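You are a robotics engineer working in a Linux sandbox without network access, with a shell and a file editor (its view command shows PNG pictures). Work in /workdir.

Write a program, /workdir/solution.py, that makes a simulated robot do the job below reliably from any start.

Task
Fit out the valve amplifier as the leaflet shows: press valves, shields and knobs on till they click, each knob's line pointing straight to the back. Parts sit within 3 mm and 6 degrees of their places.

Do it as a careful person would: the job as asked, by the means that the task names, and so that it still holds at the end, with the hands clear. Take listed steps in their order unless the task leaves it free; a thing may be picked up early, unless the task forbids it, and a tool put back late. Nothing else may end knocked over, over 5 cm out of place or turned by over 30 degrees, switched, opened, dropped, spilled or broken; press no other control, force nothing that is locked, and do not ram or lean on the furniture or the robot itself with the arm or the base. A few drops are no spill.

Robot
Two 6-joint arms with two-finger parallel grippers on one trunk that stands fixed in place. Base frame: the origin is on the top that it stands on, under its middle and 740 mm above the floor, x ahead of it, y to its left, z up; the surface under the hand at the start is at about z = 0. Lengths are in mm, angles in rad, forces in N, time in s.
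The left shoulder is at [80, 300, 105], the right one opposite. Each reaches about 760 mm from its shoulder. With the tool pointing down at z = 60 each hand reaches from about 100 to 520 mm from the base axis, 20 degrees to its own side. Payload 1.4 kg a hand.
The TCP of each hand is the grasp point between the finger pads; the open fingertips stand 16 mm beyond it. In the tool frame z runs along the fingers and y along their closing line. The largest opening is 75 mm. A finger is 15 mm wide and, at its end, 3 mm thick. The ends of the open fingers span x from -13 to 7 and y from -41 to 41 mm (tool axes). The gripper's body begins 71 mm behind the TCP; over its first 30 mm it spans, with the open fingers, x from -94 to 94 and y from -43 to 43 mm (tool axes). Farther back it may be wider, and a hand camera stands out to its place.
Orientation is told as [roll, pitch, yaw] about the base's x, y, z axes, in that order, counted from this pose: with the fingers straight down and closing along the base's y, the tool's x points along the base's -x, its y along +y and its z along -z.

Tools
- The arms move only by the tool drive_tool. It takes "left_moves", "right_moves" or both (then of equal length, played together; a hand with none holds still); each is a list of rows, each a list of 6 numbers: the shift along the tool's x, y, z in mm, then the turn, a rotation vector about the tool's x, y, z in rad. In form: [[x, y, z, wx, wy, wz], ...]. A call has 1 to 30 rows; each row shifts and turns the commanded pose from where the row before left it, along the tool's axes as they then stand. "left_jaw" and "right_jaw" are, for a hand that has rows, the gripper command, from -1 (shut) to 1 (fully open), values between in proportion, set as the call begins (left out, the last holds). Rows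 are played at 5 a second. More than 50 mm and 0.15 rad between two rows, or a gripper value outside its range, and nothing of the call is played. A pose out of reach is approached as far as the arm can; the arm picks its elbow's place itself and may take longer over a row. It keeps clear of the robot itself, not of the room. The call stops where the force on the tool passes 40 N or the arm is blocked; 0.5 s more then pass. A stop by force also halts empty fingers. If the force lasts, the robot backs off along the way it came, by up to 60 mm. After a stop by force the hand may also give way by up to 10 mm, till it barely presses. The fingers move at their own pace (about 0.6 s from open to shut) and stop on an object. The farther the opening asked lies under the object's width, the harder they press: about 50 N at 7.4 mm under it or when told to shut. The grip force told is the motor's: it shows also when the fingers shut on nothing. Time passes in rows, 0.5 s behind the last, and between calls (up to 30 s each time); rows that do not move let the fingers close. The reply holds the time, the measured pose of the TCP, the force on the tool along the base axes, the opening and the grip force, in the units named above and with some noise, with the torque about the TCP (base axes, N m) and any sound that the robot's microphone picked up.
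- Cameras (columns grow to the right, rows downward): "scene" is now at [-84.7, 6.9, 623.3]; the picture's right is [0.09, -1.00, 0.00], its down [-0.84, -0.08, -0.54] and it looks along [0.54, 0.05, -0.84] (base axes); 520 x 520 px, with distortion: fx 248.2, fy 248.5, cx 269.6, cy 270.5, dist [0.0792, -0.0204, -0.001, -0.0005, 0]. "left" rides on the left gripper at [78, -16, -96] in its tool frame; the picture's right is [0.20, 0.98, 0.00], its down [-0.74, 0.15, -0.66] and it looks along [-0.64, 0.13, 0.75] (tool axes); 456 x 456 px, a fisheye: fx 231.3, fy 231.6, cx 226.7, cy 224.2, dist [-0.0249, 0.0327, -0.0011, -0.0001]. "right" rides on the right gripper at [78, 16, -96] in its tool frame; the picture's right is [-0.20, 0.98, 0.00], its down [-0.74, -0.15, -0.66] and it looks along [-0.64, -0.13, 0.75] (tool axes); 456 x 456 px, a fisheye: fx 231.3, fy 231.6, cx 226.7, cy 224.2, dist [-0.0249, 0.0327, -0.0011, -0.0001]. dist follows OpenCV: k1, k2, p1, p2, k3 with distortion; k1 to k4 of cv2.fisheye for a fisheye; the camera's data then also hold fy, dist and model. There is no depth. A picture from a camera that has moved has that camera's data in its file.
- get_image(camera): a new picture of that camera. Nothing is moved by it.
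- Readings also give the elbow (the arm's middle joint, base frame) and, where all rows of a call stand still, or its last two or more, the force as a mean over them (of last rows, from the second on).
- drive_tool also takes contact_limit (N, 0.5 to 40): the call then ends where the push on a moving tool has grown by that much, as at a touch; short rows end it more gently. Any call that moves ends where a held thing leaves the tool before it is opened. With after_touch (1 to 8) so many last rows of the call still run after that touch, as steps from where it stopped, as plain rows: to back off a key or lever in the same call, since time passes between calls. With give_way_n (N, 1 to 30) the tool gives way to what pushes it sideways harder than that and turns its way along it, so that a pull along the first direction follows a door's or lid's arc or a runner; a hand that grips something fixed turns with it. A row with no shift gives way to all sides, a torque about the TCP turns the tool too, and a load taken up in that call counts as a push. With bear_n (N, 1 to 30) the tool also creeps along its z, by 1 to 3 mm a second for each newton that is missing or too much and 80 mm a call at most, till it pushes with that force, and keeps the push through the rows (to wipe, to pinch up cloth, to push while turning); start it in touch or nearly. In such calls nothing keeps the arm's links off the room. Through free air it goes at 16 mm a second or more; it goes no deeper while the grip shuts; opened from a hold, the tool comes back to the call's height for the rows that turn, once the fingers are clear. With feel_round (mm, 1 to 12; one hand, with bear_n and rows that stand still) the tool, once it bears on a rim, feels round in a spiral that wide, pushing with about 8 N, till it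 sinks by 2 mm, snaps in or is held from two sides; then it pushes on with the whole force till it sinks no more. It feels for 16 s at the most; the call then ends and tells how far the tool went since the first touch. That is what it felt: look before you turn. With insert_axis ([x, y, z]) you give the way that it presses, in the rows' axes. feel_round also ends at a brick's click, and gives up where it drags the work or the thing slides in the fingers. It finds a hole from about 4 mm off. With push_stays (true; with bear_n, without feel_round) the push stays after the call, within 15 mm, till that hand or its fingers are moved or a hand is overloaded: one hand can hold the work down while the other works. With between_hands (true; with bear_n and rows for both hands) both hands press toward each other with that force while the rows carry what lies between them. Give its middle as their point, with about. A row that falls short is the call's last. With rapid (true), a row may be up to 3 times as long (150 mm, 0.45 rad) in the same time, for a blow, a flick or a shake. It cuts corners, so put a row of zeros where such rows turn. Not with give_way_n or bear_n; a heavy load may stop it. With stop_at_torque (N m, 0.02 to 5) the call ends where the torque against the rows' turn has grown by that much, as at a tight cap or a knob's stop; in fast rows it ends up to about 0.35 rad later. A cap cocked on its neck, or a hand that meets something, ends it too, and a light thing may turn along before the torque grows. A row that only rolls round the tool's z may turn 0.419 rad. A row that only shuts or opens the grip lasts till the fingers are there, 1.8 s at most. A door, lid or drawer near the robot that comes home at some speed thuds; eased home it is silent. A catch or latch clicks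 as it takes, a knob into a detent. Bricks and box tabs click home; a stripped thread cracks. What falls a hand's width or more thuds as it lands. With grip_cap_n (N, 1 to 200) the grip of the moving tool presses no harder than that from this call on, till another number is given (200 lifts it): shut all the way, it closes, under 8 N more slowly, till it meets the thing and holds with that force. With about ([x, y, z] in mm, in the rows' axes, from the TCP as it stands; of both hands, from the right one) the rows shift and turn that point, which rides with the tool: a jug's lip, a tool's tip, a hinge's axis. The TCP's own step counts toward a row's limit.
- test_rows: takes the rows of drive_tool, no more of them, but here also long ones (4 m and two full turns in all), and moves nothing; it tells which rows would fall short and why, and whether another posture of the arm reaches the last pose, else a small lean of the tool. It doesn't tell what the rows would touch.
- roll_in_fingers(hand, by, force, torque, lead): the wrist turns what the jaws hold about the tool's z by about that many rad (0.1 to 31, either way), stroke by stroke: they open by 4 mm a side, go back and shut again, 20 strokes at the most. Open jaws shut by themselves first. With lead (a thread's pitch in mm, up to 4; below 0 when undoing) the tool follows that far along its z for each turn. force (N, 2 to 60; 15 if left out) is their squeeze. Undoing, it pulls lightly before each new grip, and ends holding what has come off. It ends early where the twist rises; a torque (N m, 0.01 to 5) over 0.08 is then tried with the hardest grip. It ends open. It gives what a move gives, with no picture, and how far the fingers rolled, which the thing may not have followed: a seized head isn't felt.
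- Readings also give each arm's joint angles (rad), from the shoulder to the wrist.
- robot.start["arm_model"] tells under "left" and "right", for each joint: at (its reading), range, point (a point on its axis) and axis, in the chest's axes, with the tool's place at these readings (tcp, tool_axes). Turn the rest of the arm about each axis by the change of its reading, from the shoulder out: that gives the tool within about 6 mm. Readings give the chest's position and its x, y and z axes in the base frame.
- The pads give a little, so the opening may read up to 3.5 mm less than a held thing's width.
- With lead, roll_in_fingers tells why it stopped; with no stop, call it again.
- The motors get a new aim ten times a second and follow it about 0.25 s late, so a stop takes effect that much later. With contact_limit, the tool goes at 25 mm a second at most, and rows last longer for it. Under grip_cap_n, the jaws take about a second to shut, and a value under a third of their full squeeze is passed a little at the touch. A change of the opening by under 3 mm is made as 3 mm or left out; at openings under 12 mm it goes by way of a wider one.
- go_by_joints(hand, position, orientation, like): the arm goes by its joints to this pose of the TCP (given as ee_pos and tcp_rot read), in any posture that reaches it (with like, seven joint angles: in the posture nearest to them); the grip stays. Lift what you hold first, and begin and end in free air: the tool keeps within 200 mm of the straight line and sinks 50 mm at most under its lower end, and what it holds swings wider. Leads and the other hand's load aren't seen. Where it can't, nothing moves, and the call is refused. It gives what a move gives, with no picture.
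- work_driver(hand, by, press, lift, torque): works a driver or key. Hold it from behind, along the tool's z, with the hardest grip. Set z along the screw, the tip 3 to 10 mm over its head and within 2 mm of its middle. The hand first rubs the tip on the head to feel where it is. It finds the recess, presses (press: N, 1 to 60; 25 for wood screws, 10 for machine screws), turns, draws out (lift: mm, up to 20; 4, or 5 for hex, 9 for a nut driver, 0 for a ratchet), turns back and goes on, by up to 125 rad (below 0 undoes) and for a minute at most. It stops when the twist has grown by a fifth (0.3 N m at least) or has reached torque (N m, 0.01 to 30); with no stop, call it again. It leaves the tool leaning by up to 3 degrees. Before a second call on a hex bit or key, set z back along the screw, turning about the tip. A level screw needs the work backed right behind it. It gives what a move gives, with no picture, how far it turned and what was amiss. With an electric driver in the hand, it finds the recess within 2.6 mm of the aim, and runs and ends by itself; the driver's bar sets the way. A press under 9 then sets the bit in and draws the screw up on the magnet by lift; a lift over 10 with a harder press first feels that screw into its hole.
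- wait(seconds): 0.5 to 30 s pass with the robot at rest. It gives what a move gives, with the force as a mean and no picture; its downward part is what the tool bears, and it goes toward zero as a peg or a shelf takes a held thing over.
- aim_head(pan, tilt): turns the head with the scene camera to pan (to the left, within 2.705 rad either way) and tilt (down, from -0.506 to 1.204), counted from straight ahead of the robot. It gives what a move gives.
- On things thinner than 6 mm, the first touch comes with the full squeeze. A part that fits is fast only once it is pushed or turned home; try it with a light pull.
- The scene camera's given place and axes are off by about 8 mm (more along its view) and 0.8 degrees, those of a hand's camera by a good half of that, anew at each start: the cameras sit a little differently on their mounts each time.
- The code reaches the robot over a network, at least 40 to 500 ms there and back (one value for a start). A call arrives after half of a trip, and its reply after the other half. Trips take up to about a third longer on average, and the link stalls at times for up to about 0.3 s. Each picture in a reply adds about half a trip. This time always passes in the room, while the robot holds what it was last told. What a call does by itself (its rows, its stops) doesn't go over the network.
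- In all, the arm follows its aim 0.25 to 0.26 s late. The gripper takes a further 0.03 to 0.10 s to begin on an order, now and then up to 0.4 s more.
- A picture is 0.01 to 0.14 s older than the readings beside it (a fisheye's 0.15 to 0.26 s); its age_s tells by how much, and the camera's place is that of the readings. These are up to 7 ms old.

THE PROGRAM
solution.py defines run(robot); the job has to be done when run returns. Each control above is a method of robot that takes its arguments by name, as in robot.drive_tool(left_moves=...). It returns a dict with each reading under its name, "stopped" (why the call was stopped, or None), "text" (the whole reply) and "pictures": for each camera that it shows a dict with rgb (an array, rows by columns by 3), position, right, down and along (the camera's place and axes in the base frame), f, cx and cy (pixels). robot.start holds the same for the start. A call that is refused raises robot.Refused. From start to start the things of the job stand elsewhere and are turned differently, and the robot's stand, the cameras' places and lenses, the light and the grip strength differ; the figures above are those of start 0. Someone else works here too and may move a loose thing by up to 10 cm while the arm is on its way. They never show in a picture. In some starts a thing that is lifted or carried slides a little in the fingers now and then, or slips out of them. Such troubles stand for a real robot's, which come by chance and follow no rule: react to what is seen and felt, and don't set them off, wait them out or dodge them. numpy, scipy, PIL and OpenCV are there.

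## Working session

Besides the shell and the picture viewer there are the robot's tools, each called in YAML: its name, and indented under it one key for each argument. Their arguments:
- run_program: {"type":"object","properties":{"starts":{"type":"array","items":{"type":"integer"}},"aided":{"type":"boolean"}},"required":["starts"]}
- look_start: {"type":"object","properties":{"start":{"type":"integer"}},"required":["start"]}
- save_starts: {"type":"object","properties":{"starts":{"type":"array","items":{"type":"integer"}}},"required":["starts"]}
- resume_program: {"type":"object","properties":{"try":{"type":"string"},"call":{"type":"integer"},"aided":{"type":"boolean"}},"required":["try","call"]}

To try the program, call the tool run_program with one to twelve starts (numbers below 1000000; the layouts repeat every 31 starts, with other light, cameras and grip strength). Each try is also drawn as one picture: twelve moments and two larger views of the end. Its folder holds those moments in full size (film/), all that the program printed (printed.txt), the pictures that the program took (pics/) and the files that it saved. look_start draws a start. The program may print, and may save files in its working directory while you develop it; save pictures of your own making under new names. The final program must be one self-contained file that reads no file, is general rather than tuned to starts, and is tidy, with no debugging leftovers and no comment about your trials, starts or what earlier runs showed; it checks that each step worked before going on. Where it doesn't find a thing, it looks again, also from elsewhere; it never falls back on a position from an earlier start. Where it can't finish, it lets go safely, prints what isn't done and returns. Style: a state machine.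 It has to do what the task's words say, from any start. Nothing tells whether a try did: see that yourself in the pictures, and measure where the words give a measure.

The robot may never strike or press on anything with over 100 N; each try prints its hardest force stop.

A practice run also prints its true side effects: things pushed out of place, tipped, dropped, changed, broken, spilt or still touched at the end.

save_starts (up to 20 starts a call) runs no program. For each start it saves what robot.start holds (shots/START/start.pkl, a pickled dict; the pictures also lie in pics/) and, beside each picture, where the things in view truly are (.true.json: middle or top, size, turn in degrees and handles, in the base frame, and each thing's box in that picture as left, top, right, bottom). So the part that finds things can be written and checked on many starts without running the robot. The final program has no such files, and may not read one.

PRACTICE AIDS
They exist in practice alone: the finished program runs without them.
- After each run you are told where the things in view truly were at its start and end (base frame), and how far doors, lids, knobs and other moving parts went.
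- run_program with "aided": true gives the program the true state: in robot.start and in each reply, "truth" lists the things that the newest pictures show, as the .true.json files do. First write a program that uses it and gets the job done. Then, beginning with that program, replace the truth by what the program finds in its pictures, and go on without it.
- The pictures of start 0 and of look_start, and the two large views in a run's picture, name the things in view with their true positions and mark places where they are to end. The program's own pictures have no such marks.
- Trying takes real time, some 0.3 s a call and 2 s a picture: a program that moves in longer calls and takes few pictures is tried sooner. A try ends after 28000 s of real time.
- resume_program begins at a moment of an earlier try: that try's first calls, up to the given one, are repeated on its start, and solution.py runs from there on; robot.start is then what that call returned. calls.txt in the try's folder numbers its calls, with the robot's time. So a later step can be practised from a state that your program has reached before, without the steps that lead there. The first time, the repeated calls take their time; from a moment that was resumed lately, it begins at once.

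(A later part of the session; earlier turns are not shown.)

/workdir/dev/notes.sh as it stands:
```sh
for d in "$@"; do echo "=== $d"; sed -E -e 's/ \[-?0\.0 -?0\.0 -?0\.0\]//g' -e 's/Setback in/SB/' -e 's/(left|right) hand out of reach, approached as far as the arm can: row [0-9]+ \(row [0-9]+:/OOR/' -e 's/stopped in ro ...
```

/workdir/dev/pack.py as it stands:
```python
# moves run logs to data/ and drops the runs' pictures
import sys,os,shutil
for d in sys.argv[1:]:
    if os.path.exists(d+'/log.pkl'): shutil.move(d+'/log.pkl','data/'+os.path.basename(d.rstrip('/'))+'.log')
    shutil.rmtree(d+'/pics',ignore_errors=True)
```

```bash
cd /workdir; tail -2 data/net1.log; python3 dev/pack.py runs/024*; W=420 bash dev/notes.sh runs/024_start{32,34,35,36,38,39} | sed -e 's/ (shift [0-9]* \(lift\|line_up\))//g' -e 's/ => \[[^]]*\]/ =>/g' -e 's/\.0\b//g'
```

```text
82000 8898s ce 0.236 err 1.29 pooled [0.98 1.42 1.1  1.49]
84000 9166s ce 0.231 err 1.27 pooled [0.97 1.42 1.09 1.49]
=== runs/024_start32
SURVEY t=320 found 13 lacking [0, 0, 0, 0, 0] []
#49 t364 rectif [43, 357, 54] [1 0.2 -1.5] t0/0 l6@15 seat | al [0.3 -1.3 0.9] t0/1 SNAP 23 => t0/1
#67 t489 power  [43, 233, 52] [0.6 0.4 -1.5] t0/0 l6@15 seat | al [0.6 -1.7 1] t0/2 SNAP 23 => t0/1
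#89 t609 power  [42, 295, 52] [0 0.1 -1.5] t0/0 l6@15 seat | al [-0.1 -0.4 1.8] t1/2 SNAP 23 => t0/1
#107 t723 preamp [-29, 230, 44] [-0.5 -3.2 5.2] t3/0 l6@15 seat | al [-1 0.1 3.2] t1/2 SNAP 17 => t0/2
#124 t823 preamp [-109, 442, 11] [-0 -0.4 0.5] t90/91 l15@60 seat | al [-0.4 -0.6 0] t2/5 (shift 5 press) (shift 4 retry) RETRY | al [-0.6 -1.1 1] t1/4 (shift 5 press) RETRY | al [-0.2 0.2 2] t2/3 SNAP 17 => t0/0
#165 t1045 preamp [-92, 322, 18] [-0.9 -0.2 2.4] t109/112 l20@-98 rest90 toRest (shift 5 put_down) PUT [2 -1.5 5.2] t90/91
#176 t1103 preamp [145, 333, 11] [0.1 -0.9 0.5] t90/91 l15@60 seat | al [-0.5 -0.3 0.6] t3/2 (shift 6 press) (shift 7 retry) RETRY HEARD(pop align #190) | al [-0.5 0.4 1.4] t2/1 SNAP 17 => t0/1
REVIEW t=1278 []
#204 t1293 shield [41, -299, 40] [-1.1 -4.5 0] t0/0 r9@30 seat | al [-0.4 0.6 0.5] t2/2 RETRY | al [-0.1 0.2 -0.1] t1/3
  !! press t=1414.6 #228 right q [1.15, 0.5, -0.25, 0.9, -0.38, 0.66] f 33 | the arm was blocked; 
 RETRY | al [-0.8 0.1 1] t1/1 SNAP 16 => t0/0
#253 t1552 shield [20, -220, 23] [-0 -1.2 0] t90/89 r21@52 seat | al [-0.7 -0.4 1.8] t2/1 RETRY | al [-1.4 0.3 0.9] t1/2 LEFT
#279 t1726 shield [1, -1, 94] [-1 -0.1 1.6] t3/2 l7@15 seat | al [-0.7 -0.3 1.2] t1/2 RETRY | al [-0.7 -0.6 0.7] t0/2 SNAP 33 => t0/0
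#304 t1857 shield [137, -382, 14] [-1.7 -2.1 0] t90/90 r24@-45 seat | al [0.9 0.6 -0.4] t1/1 RETRY | al [1.9 0.1 -0.2] t1/2 LEFT
#334 t1986 shield [-1, -55, 93] [0.8 -0.4 -0.5] t1/0 r9@15 seat | al [-1.1 0.2 0.4] t0/3 RETRY | al [-0.8 -0.5 1] t1/2 (shift 17 retry) RETRYSB align: the shield has turned in the fingers
 LEFT
#358 t2134 shield [3, -55, 91] [0.1 -0.7 0.7] t7/7 r10@23 seat | al [-1.2 0.2 1] t1/2 RETRY | al [-1 0.2 0.4] t1/2 (shift 12 retry) RETRY | al [-1.5 0 1.5] t1/1 RETRY | al [-1.5 0.1 1.2] t1/1 RETRY | al [-1.5 0.4 0.8] t0/2 RETRY | al [-1.6 -0.4 1.2] t0/1 RETRY | al [0.2 -0.3 0.9] t1/3 RETRY | al [3 -0.1 -0.1] t2/9 SNAP 29 => t0/0
#430 t2448 knob [-41, -323, 18] [0.3 -1.4 0] t0/0 y0 r8@23 seat | al [-0.2 0 0.3] t0/3 y0 SNAP 15 => t0/0 y0A knob is not where it was.
#450 t2543 knob [-36, -258, 18] [0.3 0 0] t0/0 y-167
SEARCH t=2612 #459 lacking [0, 0, 0, 0, 0]
#461 t2626 knob [-36, -258, 18] [-0.1 -0.4 -0] t0/0 y-0 r7@15 seat | al [0.1 -1.1 -0.1] t1/2 y-1 SNAP 15 => t0/0 y0
#475 t2712 knob [-117, -332, 9] [-0.4 -0.7 0] t0/0 y-1 r8@-0 seat | al [-0 0.5 -0.1] t2/7 y0 SNAP 19 => t0/0 y1
#493 t2799 knob [-30, -365, 18] [-0.1 -1.1 0] t0/0 y-1 r7@7 seat | al [0.5 -0.7 -0.8] t1/3 y2 SNAP 19 => t0/0 y1
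REVIEW t=2919 ['[1 0 -2] t0/3', '[0 0 0] t0/0 y0', '[0 0 0] t0/0 y0', '[0 0 0] t0/0 y1', '[0 0 0] t0/0 y1']
All valves, shields and knobs are fitted.
calls 1608 pictures 515 minutes 38 cpu 201
=== runs/024_start34
SURVEY t=295 found 13 lacking [0, 0, 0, 0, 0] [('preamp valve', array([-28., 294.,  44.]), '[-0.4 -0.6 5.2] t1/0')]
#46 t346 rectif [42, 357, 54] [0.5 -0.4 -1.5] t0/0 l6@15 seat | al SNAP 23 => t0/0
#66 t469 power  [43, 233, 52] [0.8 -0.3 -1.5] t0/0 l6@15 seat | al SNAP 23 => t0/0
#80 t552 power  [43, 295, 52] [0.6 -0.4 -1.5] t0/0 l6@15 seat | al [0.2 -0.6 1.8] t0/0 SNAP 23 => t0/0
#100 t647 preamp [-28, 233, 38] [0.3 0.2 -1] t0/0 l6@15 seat | al [-0.6 0 1.5] t2/1 SNAP 17 => t0/1
#114 t732 preamp [-29, 298, 44] [-1.3 3.4 5.4] t1/0 l6@15 seat | al [0.1 0.1 1.9] t0/1 SNAP 17 => t0/1
#127 t816 preamp [-144, 380, 11] [-1 2.6 0.5] t90/91 l13@60 seat | al [0.7 -0.2 0] t1/1 (shift 7 press) SNAP 20 => t0/1
#158 t994 shield [72, -289, 23] [-1.2 -0.4 0] t90/89 r23@-45 seatSB pick: the shield is not where it was
#166 t1055 shield [70, -205, 23] [0.6 0 0] t90/90 r25@82 rest90 toRest PUT [-2.9 1.2 10.5] t91/90
#179 t1124 shield [82, -379, 26] [-1.5 -0.6 4] t106/106 r29@98 rest90 toRest (shift 7 put_down) PUT [-3.1 1.1 9.1] t91/90
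#192 t1190 shield [72, -290, 23] [-1.4 -1.1 0] t90/89 r22@-45 seatSB pick: the shield is not where it was
#201 t1260 shield [144, -319, 20] [-0.5 -2.2 6.5] t90/90 r21@-45 seatSB pick: the shield is not where it was
#209 t1318 shield [138, -222, 14] [0.9 -1.5 0] t90/90 r26@-52 seat toRest (shift 9 put_down) PUT [2.2 -2.7 13.2] t90/90
#222 t1389 shield [74, -288, 23] [-0.6 -0.5 0] t90/89 r23@-45 seat NOWATCH | al [-0.6 -1.2 -0.6] t2/7 RETRY | al [-2.2 -2.4 -5.2] t4/17 LEFT
#253 t1712 shield [-3, 56, 92] [-0.5 0.1 3] t5/5 l8@15 seat (shift 5 pick) | al [-0.8 -0.2 -0] t1/3 RETRY | al [-0.7 -0.4 0.3] t1/4
  !! press t=1969 #293 left q [-0.74, -0.01, 0.31, 1.02, 0.15, -0.52] f 26 | heard: snap / FORCE 40 N 
 => t0/0
#302 t2028 shield [141, -225, 14] [0.9 -2.9 0] t90/90 r23@-45 seat | al [0.2 0.3 -1.5] t1/3 RETRY | al [1 0 -0.5] t1/2 LEFT
#322 t2151 shield [-1, -1, 90] [-0.6 -0.5 2] t1/0 l7@15 seat | al [-1.1 -0.9 -0] t1/4 RETRY | al [-0.4 -1.3 0.2] t1/4 RETRY | al [-1.5 -0.5 -0] t1/2 RETRY | al [-2.1 -0.4 1] t3/4 RETRY | al [-2.6 -1.1 1] t1/1 RETRY | al [-2.6 -0.6 0.6] t3/3 (shift 4 retry) RETRY
ENOUGH fitted 7
calls 1586 pictures 414 minutes 40 cpu 164
=== runs/024_start35
SURVEY t=381 found 13 lacking [0, 0, 0, 0, 0] []
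#50 t438 rectif [35, 353, 54] [1.3 0.2 -1.5] t0/0 l6@15 seat | al [0.4 0.6 1.8] t1/1 SNAP 23 => t0/0
#68 t565 power  [32, 231, 52] [0.7 1.8 -1.5] t0/0 l7@23 seat | al [0.5 0.4 2.2] t1/1 SNAP 23 => t0/1
#90 t701 power  [33, 290, 52] [-0.2 -1.2 -1.5] t0/0 l7@15 seat | al [0.5 0.4 2.1] t1/0 SNAP 23 => t0/1
#104 t796 preamp [-37, 292, 38] [-0.2 -0.1 -1] t0/0 l7@30 seat | al [-0.6 -0.4 2.6] t2/2 SNAP 21 => t0/3
#124 t907 preamp [-36, 355, 38] [-0.5 1.3 -1] t0/0 l6@15 seat | al [2.5 -0.2 -0.9] t1/1 SNAP 17 => t0/1
#145 t1040 preamp [-74, 379, 20] [0.9 -0.5 0.5] t90/91 l14@60 seat | al [-1 -0.7 -0.3] t1/1 (shift 14 press) (shift 5 retry) RETRY HEARD(pop align #161) (shift 7 align) | al [0.6 -0.9 1.5] t1/2 SNAP 17 => t0/2
REVIEW t=1255 []
#183 t1289 shield [42, -358, 40] [-0.4 -0.8 0] t0/0 r7@15 seat | al [-0.3 -0.5 0.1] t1/2 RETRY | al [-0.3 0.2 -0.3] t1/3 RETRY | al [-0.3 0.7 -0] t1/3 RETRY | al [-1.7 0.2 1] t3/4 RETRY | al [-3 -0.5 1.8] t3/3 RETRY | al [-3.4 -0.5 2.2] t4/5 RETRY | al [-3.5 -0.6 1.7] t3/3 RETRY | al [-2.5 -0.3 2] t2/1 RETRY | al [-2 -0.5 2.3] t2/0 RETRY | al [-2.6 -0.7 2] t1/1 (shift 4 retry) RETRY | 
 LEFT
#375 t2644 shield [0, -1, 91] [-1.2 -0.9 2.7] t1/0 r7@15 seat | al [-1.4 -0.4 1] t0/3 RETRY | al [-1 0.3 0.1] t1/4 (shift 8 retry) RETRY | al [-1 0.5 0.8] t1/1
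ENOUGH fitted 6
calls 1620 pictures 405 minutes 40 cpu 140
=== runs/024_start36
SURVEY t=356 found 13 lacking [0, 0, 0, 0, 0] []
#52 t413 rectif [43, 357, 54] [0.8 -0.2 -1.5] t0/0 l6@15 seat | al [-0.4 -1.7 0.9] t1/1 SNAP 23 => t0/0
#74 t564 power  [43, 232, 52] [0.7 -0.9 -1.4] t0/0 l7@23 seat | al [-0 0.2 1.7] t1/0 SNAP 23 => t0/1
#92 t684 power  [42, 295, 52] [0.4 -0.4 -1.5] t0/0 l6@15 seat | al [0.4 -0.4 1.2] t1/1 RETRY | al [0.5 -0.8 1] t1/2 SNAP 23 => t0/0
#122 t860 preamp [-28, 295, 38] [-0.2 -0 -1] t0/0 l7@30 seat | al [-0.6 -0.4 0.5] t1/3 SNAP 17 => t0/3
#140 t954 preamp [-28, 358, 38] [0.3 1.1 -1] t0/0 l6@15 seat | al [1.7 -0.1 1.1] t1/2 SNAP 21 => t0/2
#159 t1056 preamp [-139, 307, 11] [-0.6 1 0.5] t90/91 l22@-105 rest90 toRest (shift 6 put_down) PUT [-2.2 1.5 8.7] t89/91
#168 t1116 preamp [119, 299, 11] [-1.2 0.5 0.5] t90/91 l15@60 seat | al [-1.1 -0.1 1.4] t1/2 SNAP 17 => t0/2
#187 t1252 shield [85, -251, 26] [-3.2 -0.6 4.2] t75/75 r20@-30 seat | al [-0.8 -0.1 0.6] t1/2 RETRY | al [-0.1 0.5 1.2] t1/2 LEFTA shield is not where it was.
#213 t1410 shield [0, 55, 92] [0 0 4] t0/0
SEARCH t=1449 #216 lacking [0, 0, 0, 0, 0]
#218 t1465 shield [0, 56, 91] [-0.2 0.7 2.6] t0/0 l9@15 seat | al [-0.9 0.2 0.4] t1/3 RETRY | al [-1 0.1 0.7] t1/3 RETRY | al [-0.4 0.1 1.2] t1/2 RETRY | al [-1.7 -0.2 0.9] t1/3 RETRY | al [-3.9 0.5 2.4] t1/1 RETRYSB align: the shield does not come to the mouth of its seat
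 LEFT
#298 t1966 shield [1, 55, 91] [-0.4 0.3 2.8] t0/0 l9@15 seat | al [-1.2 0.6 2] t1/2 RETRY | al [-1.2 0 1.6] t1/3 (shift 12 retry) RETRY | al [-1.4 -0.3 1.5] t1/3 SNAP 12 => t0/0
#329 t2154 shield [71, -361, 23] [-1.9 0.3 0] t90/89 r21@-45 seatSB pick: the shield is not where it was
#338 t2221 shield [33, -282, 23] [0.4 -0.7 0] t90/90 r24@-60 seat toRest (shift 15 put_down) PUT [0.4 -1.9 6] t88/90
#351 t2297 shield [142, -186, 14] [0.3 -2.6 0] t90/90 r16@52 seat | al [-0.2 0.4 2.8] t1/4 RETRY | al [-0 0.4 3] t1/4 LEFT
#377 t2451 shield [2, -56, 94] [-0.7 0.2 0.6] t3/2 r8@7 seat | al [-0.6 -0.7 -0.5] t1/4 RETRY | al [0.8 -0.5 -2.4] t0/4 SNAP 30 => t0/0
#414 t2662 shield [72, -361, 23] [-1.2 0.1 0] t90/89 r21@-45 seatSB pick: the shield is not where it was
#423 t2727 shield [73, -362, 31] [-1.5 -0.6 7.5] t90/89 r21@-45 seat | al [0.6 0.1 -0] t1/3 RETRY | al [1 -1.1 -0.8] t1/4 LEFT
#453 t2879 shield [-2, 1, 94] [-1.6 -0.8 1.7] t3/2 r7@15 seat
ENOUGH fitted 8
calls 1580 pictures 465 minutes 40 cpu 181
=== runs/024_start38
SURVEY t=344 found 13 lacking [0, 0, 0, 0, 0] [('power valve', array([ 40., 294.,  58.]), '[-1.9 -1.2 4.5] t1/0')]
#47 t383 rectif [43, 358, 54] [0.5 1.3 -1.5] t0/0 l6@15 seat | al [0.4 -0.7 1.1] t0/0 SNAP 23 => t0/0
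#65 t497 power  [42, 233, 52] [0.5 -0.1 -1.5] t0/0 l8@30 seat | al [1.1 -0.9 1.2] t1/1 SNAP 23 => t0/0
#85 t604 power  [43, 295, 52] [1.4 -0 -1.5] t0/0 l7@23 seat | al SNAP 23 => t0/0
#101 t695 preamp [-31, 294, 44] [-3.1 -1.3 5.4] t3/0 l7@30 seat | al [-0.3 -0.3 1] t0/2 SNAP 17 => t0/1
#117 t784 preamp [-28, 233, 38] [-0.1 -0.3 -1] t0/0 l6@15 seat | al [1.3 0.1 1.7] t1/2 SNAP 17 => t0/1
#134 t883 preamp [-134, 386, 17] [-0.2 2.7 6.5] t89/89 l10@52 seat (shift 6 align) | al [-1.7 0 2] t1/2 SNAP 17 => t0/2
#159 t1034 shield [44, -264, 23] [-1.8 -0.2 0] t90/90 r21@-45 seat | al [1 0.6 -0.1] t1/1 RETRY | al [0.3 -0 -0.7] t1/2 LEFT
#183 t1168 shield [0, 55, 90] [-0 0 2.4] t1/0 l9@15 seat | al [-1.8 -0.4 1.6] t1/1 RETRY | al [-0.8 0.1 0.9] t1/3 (shift 8 retry) RETRY | al [-1.8 -0.5 1.7] t3/2 RETRY | al [-2.5 0.3 0.5] t2/2 (shift 4 retry) RETRY | al [-3.3 0.1 1.5] t1/2 RETRY | al [-4.9 0.3 2.3] t2/1 (shift 7 retry) RETRY (shift 7 align) | al [-0.5 0.2 1.1] t1/4 RETRY | al [0 -0.3 2] t1/4 (shift 5 retry) RETRYSB align: the shield does not 
 LEFT
#311 t1931 shield [-1, 56, 90] [-1.7 1.5 1.9] t3/2 l9@15 seat | al [-0.7 0.1 0.8] t1/3 RETRY | al [-0.9 -0.2 -0.1] t1/4 (shift 15 retry) RETRY | al [-1 -0.5 1.3] t1/4 SNAP 19 => t0/0
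#344 t2108 shield [14, -373, 23] [-2.1 2.6 0] t90/90 r21@-45 seat (shift 5 align) (shift 4 align) (shift 4 align) | al [-0.2 0 -0.1] t1/3 RETRY | al [0.1 -0.4 -2.3] t1/3 LEFT
#386 t2318 shield [1, 1, 94] [-0.2 -0.4 0.7] t1/1 r7@15 seat | al [-0.8 0.6 0.1] t1/1 RETRY | al [-0.6 0.3 0.6] t1/3
  !! retry t=2384.4 #400 right q [0.82, 0.21, 0.12, 1.05, -0.17, 0.64] f 33 | FORCE 40 N 
 LEFT
#404 t2419 shield [1, 0, 91] [-1 -1.3 1.8] t5/4 r8@15 seat | al [-0.7 0.2 0.8] t1/3 RETRY | al [-0.5 -0 0.9] t1/3 (shift 6 retry) RETRY
ENOUGH fitted 7
calls 1548 pictures 426 minutes 40 cpu 162
=== runs/024_start39
SURVEY t=382 found 13 lacking [0, 0, 0, 0, 0] []
#48 t441 rectif [43, 357, 54] [1.1 -0.1 -1.5] t0/0 l6@15 seat | al [0.7 -1.1 0.3] t1/2 SNAP 23 => t0/1
#76 t619 power  [42, 233, 52] [0.2 -0.1 -1.5] t0/0 l8@30 seat | al [0.5 -0.5 1.7] t1/1 SNAP 23 => t0/1
#92 t735 power  [42, 295, 52] [0.3 -0 -1.5] t0/0 l7@23 seat | al [0.2 -0.7 -0.1] t1/4 SNAP 19 => t0/2
#110 t856 preamp [-28, 295, 38] [-0.2 0.1 -1] t0/0 l7@30 seat | al [-1.6 0.5 1.6] t1/3 SNAP 17 => t0/3
#125 t981 preamp [-96, 343, 15] [0 0.7 0.3] t78/77 l11@45 seat | al [-0.5 -0.1 0.7] t2/2 SNAP 17 => t0/2
#142 t1100 preamp [-128, 364, 18] [0.2 -2.3 7.8] t90/91 l12@60 seat | al [-0.9 -0.5 2] t1/3 SNAP 17 => t0/3
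#163 t1256 shield [32, -212, 23] [0 0.2 0] t90/90 r25@68 seat | al [-4.8 -0.2 1.4] t2/6 (shift 5 press) (shift 4 retry) RETRY | al [-3.1 1.8 1.8] t1/2 LEFT
#195 t1452 shield [1, 51, 95] [-1.6 -1.7 1.8] t4/2 l10@23 seat | al [-0.8 0.4 1.6] t1/3 RETRY | al [0 0 1.2] t2/3 SNAP 30 => t0/0
#222 t1630 shield [-6, -379, 23] [0.4 -0 0] t90/90 r31@90 rest90 toRest PUT [-0.9 -0.6 5.8] t91/90
#235 t1711 shield [91, -267, 27] [-1.3 1.1 5.7] t102/103 r30@98 rest90 toRest (shift 5 put_down) PUT [-2.1 2.9 8.2] t90/90
#248 t1800 shield [171, -316, 20] [-1.3 -1.8 6.1] t89/90 r24@68 seat | al [-0.4 0.6 1.4] t1/2 (shift 8 press) RETRY (shift 7 align) | al [-1 2.4 1.8] t1/2 (shift 11 press) LEFT
#286 t2069 shield [0, -3, 94] [-0.2 -0.1 2.1] t4/3 r8@15 seat | al [-1.2 0.2 0.7] t1/1 RETRY | al [-0.6 0.2 1.5] t1/1 SNAP 33 => t0/0
#309 t2216 shield [160, -215, 21] [-0.2 -1.3 7.2] t90/90 r22@52 seat | al [-0.7 -0.5 0.5] t2/2 RETRY | al [1 0.1 -0.1] t2/1 LEFT
#343 t2443 shield [-2, -55, 94] [-0.7 -0.9 0.5] t1/0 r8@15 seat | al [-2.6 0.1 1.8] t1/2 RETRY | al [-1.4 -0.7 1.7] t1/2 (shift 12 retry) RETRYSB align: the shield has turned in the fingers
 LEFT
#387 t2821 shield [3, -55, 90] [-0.4 -0.8 0.5] t7/7 r8@15 seatSB align: the shield has turned in the fingers
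 LEFT
#395 t2890 shield [3, -55, 90] [-0.5 -0.6 0.8] t8/7 r8@15 seat | al [-1 0.1 0.9] t0/2 RETRY | al [-0.3 0.3 1.7] t2/3 (shift 15 retry) RETRY | al [-3.4 1 2.1] t2/3 RETRY | al [-3.2 0.8 1.2] t3/3 (shift 12 retry) RETRY | al [-3.8 1.4 2.3] t2/3 RETRY
ENOUGH fitted 8
calls 1395 pictures 441 minutes 40 cpu 174
```

```bash
cd /workdir && W=330 bash dev/notes.sh runs/024_start{42,45,46,47,48,53} | sed -e 's/ (shift [0-9]* \(lift\|line_up\))//g' -e 's/ => \[[^]]*\]/ =>/g' -e 's/\.0\b//g' | grep -v -E '^#[0-9]+ t[0-9]+ (rectif|power|preamp) .*seat \| al [^|]*SNAP [0-9]+ => t0/[0-9]$' | sed -E 's/( \| al \[[^]]*\] t[0-9]+\/[0-9]+( \(shift [0-9]+ [a-z]+\))* RETRY)/ R/g'; tail -1 data/net1.log
```

```text
=== runs/024_start42
SURVEY t=321 found 13 lacking [0, 0, 0, 0, 0] [('shield', array([  85., -359.,   28.]), '[-2.6 0.7 7.3] t77/76')]
#121 t829 preamp [-25, 290, 38] [-0.6 1.9 -1] t0/0 l5@15 seat R HEARD(pop align #135) | al [-0 -0.1 1.2] t1/2 SNAP 17 => t0/0
REVIEW t=991 []
#152 t1016 preamp [-107, 371, 11] [2 -3.5 0.5] t90/91 l22@-90 rest90 toRest (shift 7 put_down) PUT [0.6 0.7 0.9] t90/91
#180 t1202 shield [85, -360, 27] [-2.8 -0.4 5.6] t77/76 r16@45 seat | al [-0.3 0.1 2] t1/1 SNAP 20 => t0/0
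#205 t1351 shield [40, -207, 23] [-1 -1.3 0] t90/89 r21@-45 seat toRest (shift 36 put_down)SB put_down: the shield has turned in the fingers
 toRestSB put_down: the right hand does not get to its place
 toRest (shift 5 put_down)SB put_down: the right hand does not get to its place
  !! carry t=1446.9 #218 right q [0.54, 0.51, 0.32, 0.89, -0.83, -1.54] f 20 | the right wrist leant on something, up to 39 N / hardest press of base, trunk or arm so far: 34 N / the arm was blocked; 
 toRest
  !! put_down t=1465.8 #221 right q [0.55, 0.54, 0.28, 0.7, -0.83, -1.53] f 20 | the right wrist leant on something, up to 23 N / hardest press of base, trunk or arm so far: 34 N / the arm was blocked; 
A shield is not where it was.
#224 t1488 shield [63, -305, 23] [-102.8 -29.6 9] t90/90
SEARCH t=1505 #227 lacking [0, 0, 0, 0, 0]
#234 t1555 shield [165, -276, 14] [-1.4 -0.7 0] t90/90 r16@68 rest0 toRest (shift 10 put_down) PUT [-9.2 -9.2 3.5] t1/0
#244 t1623 shield [34, -331, 46] [-0.8 -0 6.1] t1/0 r7@23 seat R R | al [-2 0 1] t2/2 SNAP 19 => t0/0A shield is not where it was.
#287 t1843 shield [164, -276, 14] [-15.7 -168.8 0] t90/90
SEARCH t=1892 #294 lacking [0, 0, 0, 0, 0]
#301 t1934 shield [181, -109, 21] [0.9 -2 7.2] t90/90 r30@-180 rest90SB pick: the shield is not where it was
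#310 t2000 shield [179, -108, 21] [-1.1 -2.3 7] t89/90 r29@-180 rest90 toRest PUT [6.1 9.5 11.5] t90/90
#323 t2080 shield [135, -321, 14] [-2 1.8 0] t90/90 r23@-52 seat R | al [1.5 -0.2 -1] t2/5 LEFT
#365 t2326 shield [-2, -54, 95] [-0.2 -0.6 1.5] t1/1 r8@15 seat R R R R R R R R | al [-0.2 0
ENOUGH fitted 8
calls 1570 pictures 475 minutes 40 cpu 184
=== runs/024_start45
SURVEY t=290 found 13 lacking [0, 0, 0, 0, 0] []
#48 t336 rectif [41, 358, 54] [-1.2 0.7 -1.5] t0/0 l6@15 seat R | al [0.2 -0.3 1.6] t2/0 SNAP 23 => t0/0
#132 t748 preamp [-27, 359, 38] [0.8 1.9 -1] t0/0 l6@15 seat | al [-0.5 0.1 0.6] t2/2 SNAP 21 => t0/1A preamp valve is not where it was.
#148 t830 preamp [-27, 295, 38] [0.6 -0.3 -1] t0/0
SEARCH t=858 #152 lacking [0, 0, 0, 0, 0]
#156 t888 preamp [-27, 295, 38] [0.8 -0.5 -1] t0/0 l7@-7 seat R | al [1.3 0.4 0.9] t1/3 SNAP 17 => t0/1
#184 t1042 shield [42, -233, 40] [-0 -0.4 0] t0/0 r7@15 seat R R R R R RSB align: the shield has turned in the fingers
 LEFT
#250 t1367 shield [3, 53, 91] [-0.4 -0.6 1.6] t8/7 r9@15 seatSB align: the shield has turned in the fingers
 LEFT
#258 t1432 shield [2, 54, 90] [-0.9 -0.4 1] t7/7 r9@15 seat R RSB align: the shield has turned in the fingers
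 LEFT
#278 t1538 shield [3, 54, 90] [0.3 -0.7 1.2] t8/7 r10@23 seat (shift 5 pick)SB align: the shield has turned in the fingers
 LEFT
#286 t1600 shield [2, 53, 92] [-1.1 -2.1 1.9] t7/7 r9@23 seatSB align: the shield has turned in the fingers
 LEFT
#294 t1659 shield [2, 55, 91] [-0.5 0.1 1.5] t6/6 r10@15 seatSB align: the shield has turned in the fingers
 LEFT
#302 t1726 shield [2, 55, 89] [-1.1 -0.4 0.4] t7/6 r9@15 seatSB align: the shield has turned in the fingers
 LEFT
#310 t1787 shield [2, 55, 91] [-0.2 -0.3 1.6] t6/5 r9@15 seat R R R R | al [-1 0.7 0.4] t1/2 SNAP 19 => t0/0
#365 t2027 shield [64, -338, 23] [-0.6 2 0] t90/90 r18@60 rest0 toRest (shift 6 put_down) PUT [-0.6 0.8 6.1] t91/90
#378 t2103 shield [34, -284, 23] [-1.5 0.1 0] t90/90 r21@-45 seat (shift 6 align) | al [0.4 0.3 -5.1] t1/5 LEFT
#398 t2211 shield [-1, 0, 89] [-0.6 -0.3 1.2] t1/0 r7@15 seat R R R RSB align: the shield has turned in the fingers
 LEFT
#438 t2415 shield [3, 0, 91] [0.1 -0.2 1] t8/7 r9@23 seat R R | al [-0.3 0.1 -0.1] t2/2 SNAP 23 => t0/0
#473 t2582 shield [172, -105, 22] [-2.6 -1.1 7.6] t89/90 r23@60 seat (shift 5 align) | al [0.6 -0.9 1] t1/1
  !! press t=2659.9 #491 right q [1, -0.74, 1.09, 0.2, -0.39, 0.19] f 11 | OOR the arm would meet the robot's body
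  !! leave t=2663.5 #491 right q [1, -0.72, 1.12, 0.29, -0.39, 0.19] f 11 | OOR the arm would meet the robot's body
#495 t2708 shield [0, -55, 89] [-0.2 -0.2 1.2] t1/0 r8@15 seat R | al [-0.9 0.2 0.4] t1/3
ENOUGH fitted 8
calls 1618 pictures 511 minutes 40 cpu 203
=== runs/024_start46
SURVEY t=286 found 13 lacking [0, 0, 0, 0, 0] [('preamp valve', array([-26., 355.,  45.]), '[1.8 -1.8 5.5] t1/0')]
#48 t341 rectif [44, 355, 54] [1.5 -1.5 -1.5] t0/0 l6@15 seat | al [0.4 -1.3 0.1] t1/2 SNAP 23 => t0/1A power valve is not where it was.
#64 t444 power  [44, 233, 52] [1.5 0.2 -1.4] t0/0
SEARCH t=468 #68 lacking [0, 0, 0, 0, 0]
#70 t479 power  [42, 233, 59] [-0.3 0 5.5] t1/0 l7@15 seat toRest PUT [0.4 -3.8 14.1] t2/0
#163 t1012 shield [42, -359, 40] [-0.5 -1.7 0] t0/0 r8@23 seat | al SNAP 23 => t0/0
#184 t1142 shield [68, -292, 23] [-0.8 0.2 0] t90/90 r18@-60 rest0 toRest PUT [-4.9 -4.3 8.5] t3/0
#197 t1223 shield [127, -365, 14] [0.2 -0.8 0] t90/90 r15@52 seat R R R | al [-1.5 1.1 2.8] t1/3 LEFT
#255 t1548 shield [1, -57, 90] [-0.4 -0.1 1.2] t4/4 r10@15 seat R | al [-0.7 0.2 1.3] t1/3
  !! press t=1628.6 #271 right q [0.8, 0.21, 0.06, 1.13, -0.16, 0.62] f 33 | FORCE 40 N 
 (shift 15 retry) RETRY R R R R R R R | al [-2.2 0.3 1.7] t1/2 LEFT
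#415 t2489 shield [1, -56, 90] [-1.3 -0.2 0.6] t3/3 r9@15 seat R RSB align: the shield has turned in the fingers
 LEFT
ENOUGH fitted 7
calls 1653 pictures 433 minutes 40 cpu 163
=== runs/024_start47
SURVEY t=313 found 13 lacking [0, 0, 0, 0, 0] [('preamp valve', array([-27., 350.,  44.]), '[-0.8 0.2 5] t0/0'), ('shield', array([  88., -195.,   22.]), '[-2.4 -1.2 4.1] t98/99')]
#149 t976 shield [41, -384, 23] [0.9 0.6 0] t90/89 r22@-52 seatSB pick: the shield is not where it was
#158 t1036 shield [72, -331, 23] [-0 -0.1 0] t90/90 r30@90 rest90 toRest PUT [1.2 0.5 6.5] t90/90
#171 t1101 shield [90, -195, 22] [-2 -2.4 4.9] t95/96 r32@105 rest90 toRest PUT [-6.9 -3.4 5.5] t90/90
#184 t1166 shield [40, -385, 23] [0.4 -0.3 0] t90/89 r16@52 seat | al [-0.4 -0.1 1.4] t1/2 SNAP 16 => t0/0
#209 t1308 shield [177, -144, 21] [-2 -0.3 7.4] t89/90 l23@-45 seatSB pick: the shield is not where it was
#217 t1379 shield [163, -280, 14] [-0.5 -0.2 0] t90/90 r23@60 seat
  !! align t=1450.4 #233 right q [1.32, 0.18, 0.26, 0.94, -1.03, 1.44] f 16 | the held thing left the tool; 
SEARCH t=1482 #236 lacking [0, 0, 0, 0, 0]
#240 t1502 shield [1, -1, 90] [-0.1 0 0.8] t3/4 r8@15 seat R RSB align: the shield has turned in the fingers
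 LEFT
#262 t1618 shield [3, 0, 91] [-0.1 -0.2 0.9] t8/7 l9@23 seatSB align: the shield has turned in the fingers
 LEFT
#270 t1706 shield [3, 0, 90] [0 -0.2 0.7] t7/7 l9@23 seat R | al [0.1 0.5 1.2] t2/1
  !! press t=1791.7 #284 left q [-0.98, 0.3, -0.02, 1.09, 0.35, -1.14] f 33 | FORCE 40 N 
 (shift 13 retry) RETRY R R (shift 5 align) (shift 5 align) R R R | al [0 -0.7 1.1] t1/9 LEFT
#388 t2315 shield [0, 0, 94] [-0.6 -0.3 1.3] t0/1 r7@15 seat R RSB align: the shield has turned in the fingers
 LEFT
#408 t2433 shield [3, 0, 90] [-0.7 -0.7 0.3] t8/8 l9@23 seat R | al SNAP 23 => t0/0
#439 t2598 shield [178, -147, 21] [-1 -3.4 6.8] t88/90 l24@-45 seat R | al [0.6 -0.4 0.6] t1/3 LEFT
#465 t2731 shield [-1, -55, 91] [-0.8 0.3 2.5] t0/0 r8@15 seat R R R
ENOUGH fitted 8
calls 1621 pictures 497 minutes 40 cpu 199
=== runs/024_start48
SURVEY t=340 found 13 lacking [0, 0, 0, 0, 0] []
#125 t796 preamp [-123, 384, 17] [-1.4 2.6 7] t89/89 l14@60 seatSB pick: the left hand does not get to its place
#132 t840 preamp [-131, 273, 10] [-1.8 2.2 0.5] t90/91SB make_plan: no grasp reaches the preamp valve
#137 t876 preamp [-122, 384, 11] [-0.2 3.1 0.5] t90/89 l23@82 rest90 toRest PUT [-1.4 -0.7 2.4] t90/91
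#148 t933 preamp [-131, 272, 11] [-2.2 1 0.5] t90/91SB make_plan: no grasp reaches the preamp valve
#153 t966 preamp [-131, 273, 11] [-1.7 1.5 0.5] t90/91SB make_plan: no grasp reaches the preamp valve
#175 t1091 preamp [-131, 273, 11] [-1.9 1.6 0.5] t90/91SB make_plan: no grasp reaches the preamp valve
#178 t1116 preamp [-131, 272, 11] [-1.7 1.4 0.5] t90/91SB make_plan: no grasp reaches the preamp valve
#183 t1145 preamp [-131, 272, 11] [-1.8 1.4 0.5] t90/91SB make_plan: no grasp reaches the preamp valve
#188 t1177 preamp [-130, 272, 11] [-0.9 1.4 0.5] t90/91SB make_plan: no grasp reaches the preamp valve
#191 t1192 preamp [-131, 273, 11] [-1.8 1.9 0.5] t90/91SB make_plan: no grasp reaches the preamp valve
#194 t1218 preamp [-131, 272, 11] [-2.3 0.6 0.5] t90/91SB make_plan: no grasp reaches the preamp valve
#197 t1232 preamp [-131, 273, 11] [-1.5 2 0.5] t90/91SB make_plan: no grasp reaches the preamp valve
#200 t1245 preamp [-131, 272, 11] [-2.3 0.7 0.5] t90/91SB make_plan: no grasp reaches the preamp valve
#205 t1273 preamp [-130, 272, 10] [-1.4 1.3 0.5] t90/91SB make_plan: no grasp reaches the preamp valve
#208 t1294 preamp [-131, 272, 11] [-2.4 1.2 0.5] t90/91SB make_plan: no grasp reaches the preamp valve
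#213 t1328 preamp [-131, 273, 10] [-2.2 1.8 0.5] t90/91SB make_plan: no grasp reaches the preamp valve
#216 t1342 preamp [-131, 271, 11] [-1.6 0 0.5] t90/91SB make_plan: no grasp reaches the preamp valve
#221 t1377 preamp [-130, 272, 11] [-1.1 0.8 0.5] t90/91SB make_plan: no grasp reaches the preamp valve
#224 t1392 preamp [-130, 273, 11] [-0.5 1.7 0.5] t90/91SB make_plan: no grasp reaches the preamp valve
#227 t1414 preamp [-131, 272, 11] [-2.2 0.6 0.5] t90/91SB make_plan: no grasp reaches the preamp valve
#230 t1437 preamp [-130, 271, 11] [-1.1 0.3 0.5] t90/91SB make_plan: no grasp reaches the preamp valve
#233 t1456 preamp [-130, 272, 11] [-1.4 0.8 0.5] t90/91SB make_plan: no grasp reaches the preamp valve
#236 t1471 preamp [-130, 273, 11] [-1.4 1.9 0.5] t90/91SB make_plan: no grasp reaches the preamp valve
#239 t1487 preamp [-131, 272, 11] [-2.1 1 0.5] t90/91SB make_plan: no grasp reaches the preamp valve
#242 t1515 preamp [-131, 272, 11] [-2 0.9 0.5] t90/91SB make_plan: no grasp reaches the preamp valve
#247 t1542 preamp [-132, 273, 11] [-2.7 1.9 0.5] t90/91SB make_plan: no grasp reaches the preamp valve
#250 t1555 preamp [-132, 272, 11] [-2.5 0.6 0.5] t90/91SB make_plan: no grasp reaches the preamp valve
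#253 t1571 preamp [-131, 273, 11] [-2 1.7 0.5] t90/91SB make_plan: no grasp reaches the preamp valve
#258 t1606 preamp [-130, 272, 11] [-1.1 1.2 0.5] t90/91SB make_plan: no grasp reaches the preamp valve
#263 t1633 preamp [-131, 273, 11] [-1.6 2 0.5] t90/91SB make_plan: no grasp reaches the preamp valve
#266 t1652 preamp [-132, 272, 11] [-2.7 1.2 0.5] t90/91SB make_plan: no grasp reaches the preamp valve
#269 t1667 preamp [-130, 272, 11] [-1.1 1.4 0.5] t90/91SB make_plan: no grasp reaches the preamp valve
#276 t1708 preamp [-131, 272, 11] [-1.9 1.5 0.5] t90/91SB make_plan: no grasp reaches the preamp valve
#279 t1721 preamp [-131, 274, 11] [-2.5 2.5 0.5] t90/91SB make_plan: no grasp reaches the preamp valve
#282 t1735 preamp [-131, 272, 11] [-1.6 1.4 0.5] t90/91SB make_plan: no grasp reaches the preamp valve
#287 t1768 preamp [-131, 272, 11] [-1.7 1.3 0.5] t90/91SB make_plan: no grasp reaches the preamp valve
#292 t1798 preamp [-131, 272, 11] [-1.9 1.3 0.5] t90/91SB make_plan: no grasp reaches the preamp valve
#295 t1816 preamp [-129, 272, 11] [0.3 0.6 0.5] t90/91SB make_plan: no grasp reaches the preamp valve
#300 t1842 preamp [-131, 272, 11] [-1.6 1.1 0.5] t90/91SB make_plan: no grasp reaches the preamp valve
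#303 t1853 preamp [-131, 273, 11] [-2.4 1.5 0.5] t90/91SB make_plan: no grasp reaches the preamp valve
#306 t1867 preamp [-130, 272, 11] [-1.1 1.1 0.5] t90/91SB make_plan: no grasp reaches the preamp valve
#309 t1895 preamp [-131, 273, 11] [-2.3 1.8 0.5] t90/91SB make_plan: no grasp reaches the preamp valve
#312 t1916 preamp [-130, 272, 11] [-0.9 1.2 0.5] t90/91SB make_plan: no grasp reaches the preamp valve
#315 t1933 preamp [-130, 272, 11] [-0.9 1.5 0.5] t90/91SB make_plan: no grasp reaches the preamp valve
#318 t1946 preamp [-131, 271, 11] [-1.6 -0.2 0.5] t90/91SB make_plan: no grasp reaches the preamp valve
#323 t1979 preamp [-131, 273, 11] [-1.9 1.8 0.5] t90/91SB make_plan: no grasp reaches the preamp valve
#326 t1991 preamp [-131, 272, 11] [-2 1.5 0.5] t90/91SB make_plan: no grasp reaches the preamp valve
#331 t2026 preamp [-131, 272, 11] [-1.7 1.3 0.5] t90/91SB make_plan: no grasp reaches the preamp valve
#334 t2050 preamp [-132, 273, 11] [-3.3 2.1 0.5] t90/91SB make_plan: no grasp reaches the preamp valve
#337 t2067 preamp [-131, 272, 11] [-1.9 1 0.5] t90/91SB make_plan: no grasp reaches the preamp valve
#340 t2088 preamp [-132, 272, 11] [-2.5 1 0.5] t90/91SB make_plan: no grasp reaches the preamp valve
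#343 t2106 preamp [-130, 273, 11] [-1.4 1.7 0.5] t90/91SB make_plan: no grasp reaches the preamp valve
#348 t2136 preamp [-131, 272, 11] [-1.8 1.5 0.5] t90/91SB make_plan: no grasp reaches the preamp valve
#351 t2153 preamp [-131, 272, 11] [-1.9 0.7 0.5] t90/91SB make_plan: no grasp reaches the preamp valve
#356 t2186 preamp [-131, 273, 11] [-1.8 1.8 0.5] t90/91SB make_plan: no grasp reaches the preamp valve
#361 t2213 preamp [-130, 272, 11] [-1.4 1.3 0.5] t90/91SB make_plan: no grasp reaches the preamp valve
#364 t2231 preamp [-131, 272, 11] [-1.9 0.8 0.5] t90/91SB make_plan: no grasp reaches the preamp valve
#367 t2247 preamp [-131, 272, 11] [-2.3 1.3 0.5] t90/91SB make_plan: no grasp reaches the preamp valve
#370 t2262 preamp [-130, 270, 11] [-1.4 -0.6 0.5] t90/91SB make_plan: no grasp reaches the preamp valve
#373 t2279 preamp [-132, 271, 11] [-2.7 0.4 0.5] t90/91SB make_plan: no grasp reaches the preamp valve
#376 t2295 preamp [-131, 273, 11] [-1.5 1.8 0.5] t90/91SB make_plan: no grasp reaches the preamp valve
#379 t2322 preamp [-132, 273, 11] [-2.5 1.9 0.5] t90/91SB make_plan: no grasp reaches the preamp valve
#384 t2353 preamp [-131, 272, 11] [-2.4 0.6 0.5] t90/91SB make_plan: no grasp reaches the preamp valve
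#387 t2368 preamp [-130, 271, 11] [-1.3 -0.3 0.5] t90/91SB make_plan: no grasp reaches the preamp valve
#394 t2415 preamp [-131, 272, 11] [-2.3 1.4 0.5] t90/91SB make_plan: no grasp reaches the preamp valve
Not fitted: preamp valve, shield, shield, shield, knob, knob, knob, knob
calls 983 pictures 394 minutes 26 cpu 204
=== runs/024_start53
SURVEY t=376 found 13 lacking [0, 0, 0, 0, 0] []
#142 t1001 preamp [-26, 293, 38] [0.8 1.6 -1] t0/0 l6@7 seat R | al [1.2 0.6 1.3] t0/2 SNAP 17 => t0/1
#164 t1132 shield [38, -357, 50] [-3.6 -0.2 9.6] t1/0 r9@30 seat R | al [-0.4 -0 0.5] t1/2 SNAP 19 => t0/0
#188 t1270 shield [42, -295, 40] [0.2 -0.4 0] t0/0 r7@23 seat R | al [1.6 -0.1 0.4] t1/5
  !! press t=1393.3 #210 right q [1.05, 0.42, -0.14, 1.03, -0.37, 0.8] f 33 | heard: snap / FORCE 40 N 
 => t0/0
#216 t1442 shield [43, -232, 47] [0.9 1.3 7.1] t1/0 r8@15 seat R RSB align: the shield has turned in the fingers
 LEFT
#256 t1760 shield [6, -56, 91] [-1.1 0.1 1] t13/12 r11@23 seatSB align: the shield has turned in the fingers
 LEFT
#264 t1845 shield [6, -56, 91] [-1.1 -0.5 0.6] t13/12 r11@23 seatSB align: the shield has turned in the fingers
 LEFT
#270 t1918 shield [3, -55, 90] [-0.5 0.3 0.1] t9/8 l9@23 seatSB align: the shield has turned in the fingers
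 LEFT
#278 t1995 shield [3, -55, 90] [-0.3 -0.2 1] t7/7 l9@15 seat R R R R R R R | al [-1.6
#358 t2441 knob [-29, -364, 18] [1.3 0.4 0] t0/0 y0 r8@23 seat | al [-0.2 -0.7 0.8] t2/4 y1 RETRY | al [0 0.5 1.5] t0/3 y1 SNAP 15 => t0/0 y1A knob is not where it was.
#382 t2586 knob [-31, -271, 18] [-1 0.9 0] t0/0 y-0
SEARCH t=2630 #388 lacking [0, 0, 0, 0, 0]
#390 t2643 knob [-29, -226, 18] [1.2 -0.1 0] t0/0 y0 r9@23 seat | al y-0 SNAP 19 => t0/0 y0
#408 t2748 knob [-29, -272, 18] [0.6 0.3 0] t0/0 y-0 r7@7 seat | al [0.4 -1 -0.2] t2/3 y0 SNAP 15 => t0/0 y0
#427 t2867 knob [-88, -323, 16] [2 0.4 2] t33/28 y5 r9@-15 rest0 toRest PUT [3.1 1.7 5.1] t0/0 y-1
#437 t2928 knob [-15, -314, 25] [-0.1 -1.4 7.3] t1/0 y0 r7@7 seat | al [-1.3 -1.1 1.6] t2/4 y-0 SNAP 19 => t0/0 y0
REVIEW t=3040 ['[0 0 -2] t0/1', '[0 0 0] t0/0 y1', '[0 0 0] t0/0 y0', '[0 0 0] t0/0 y0', '[0 0 0] t0/0 y0']
All valves, shields and knobs are fitted.
calls 1407 pictures 453 minutes 39 cpu 188
86000 9332s ce 0.225 err 1.25 pooled [0.95 1.38 1.06 1.47]
```

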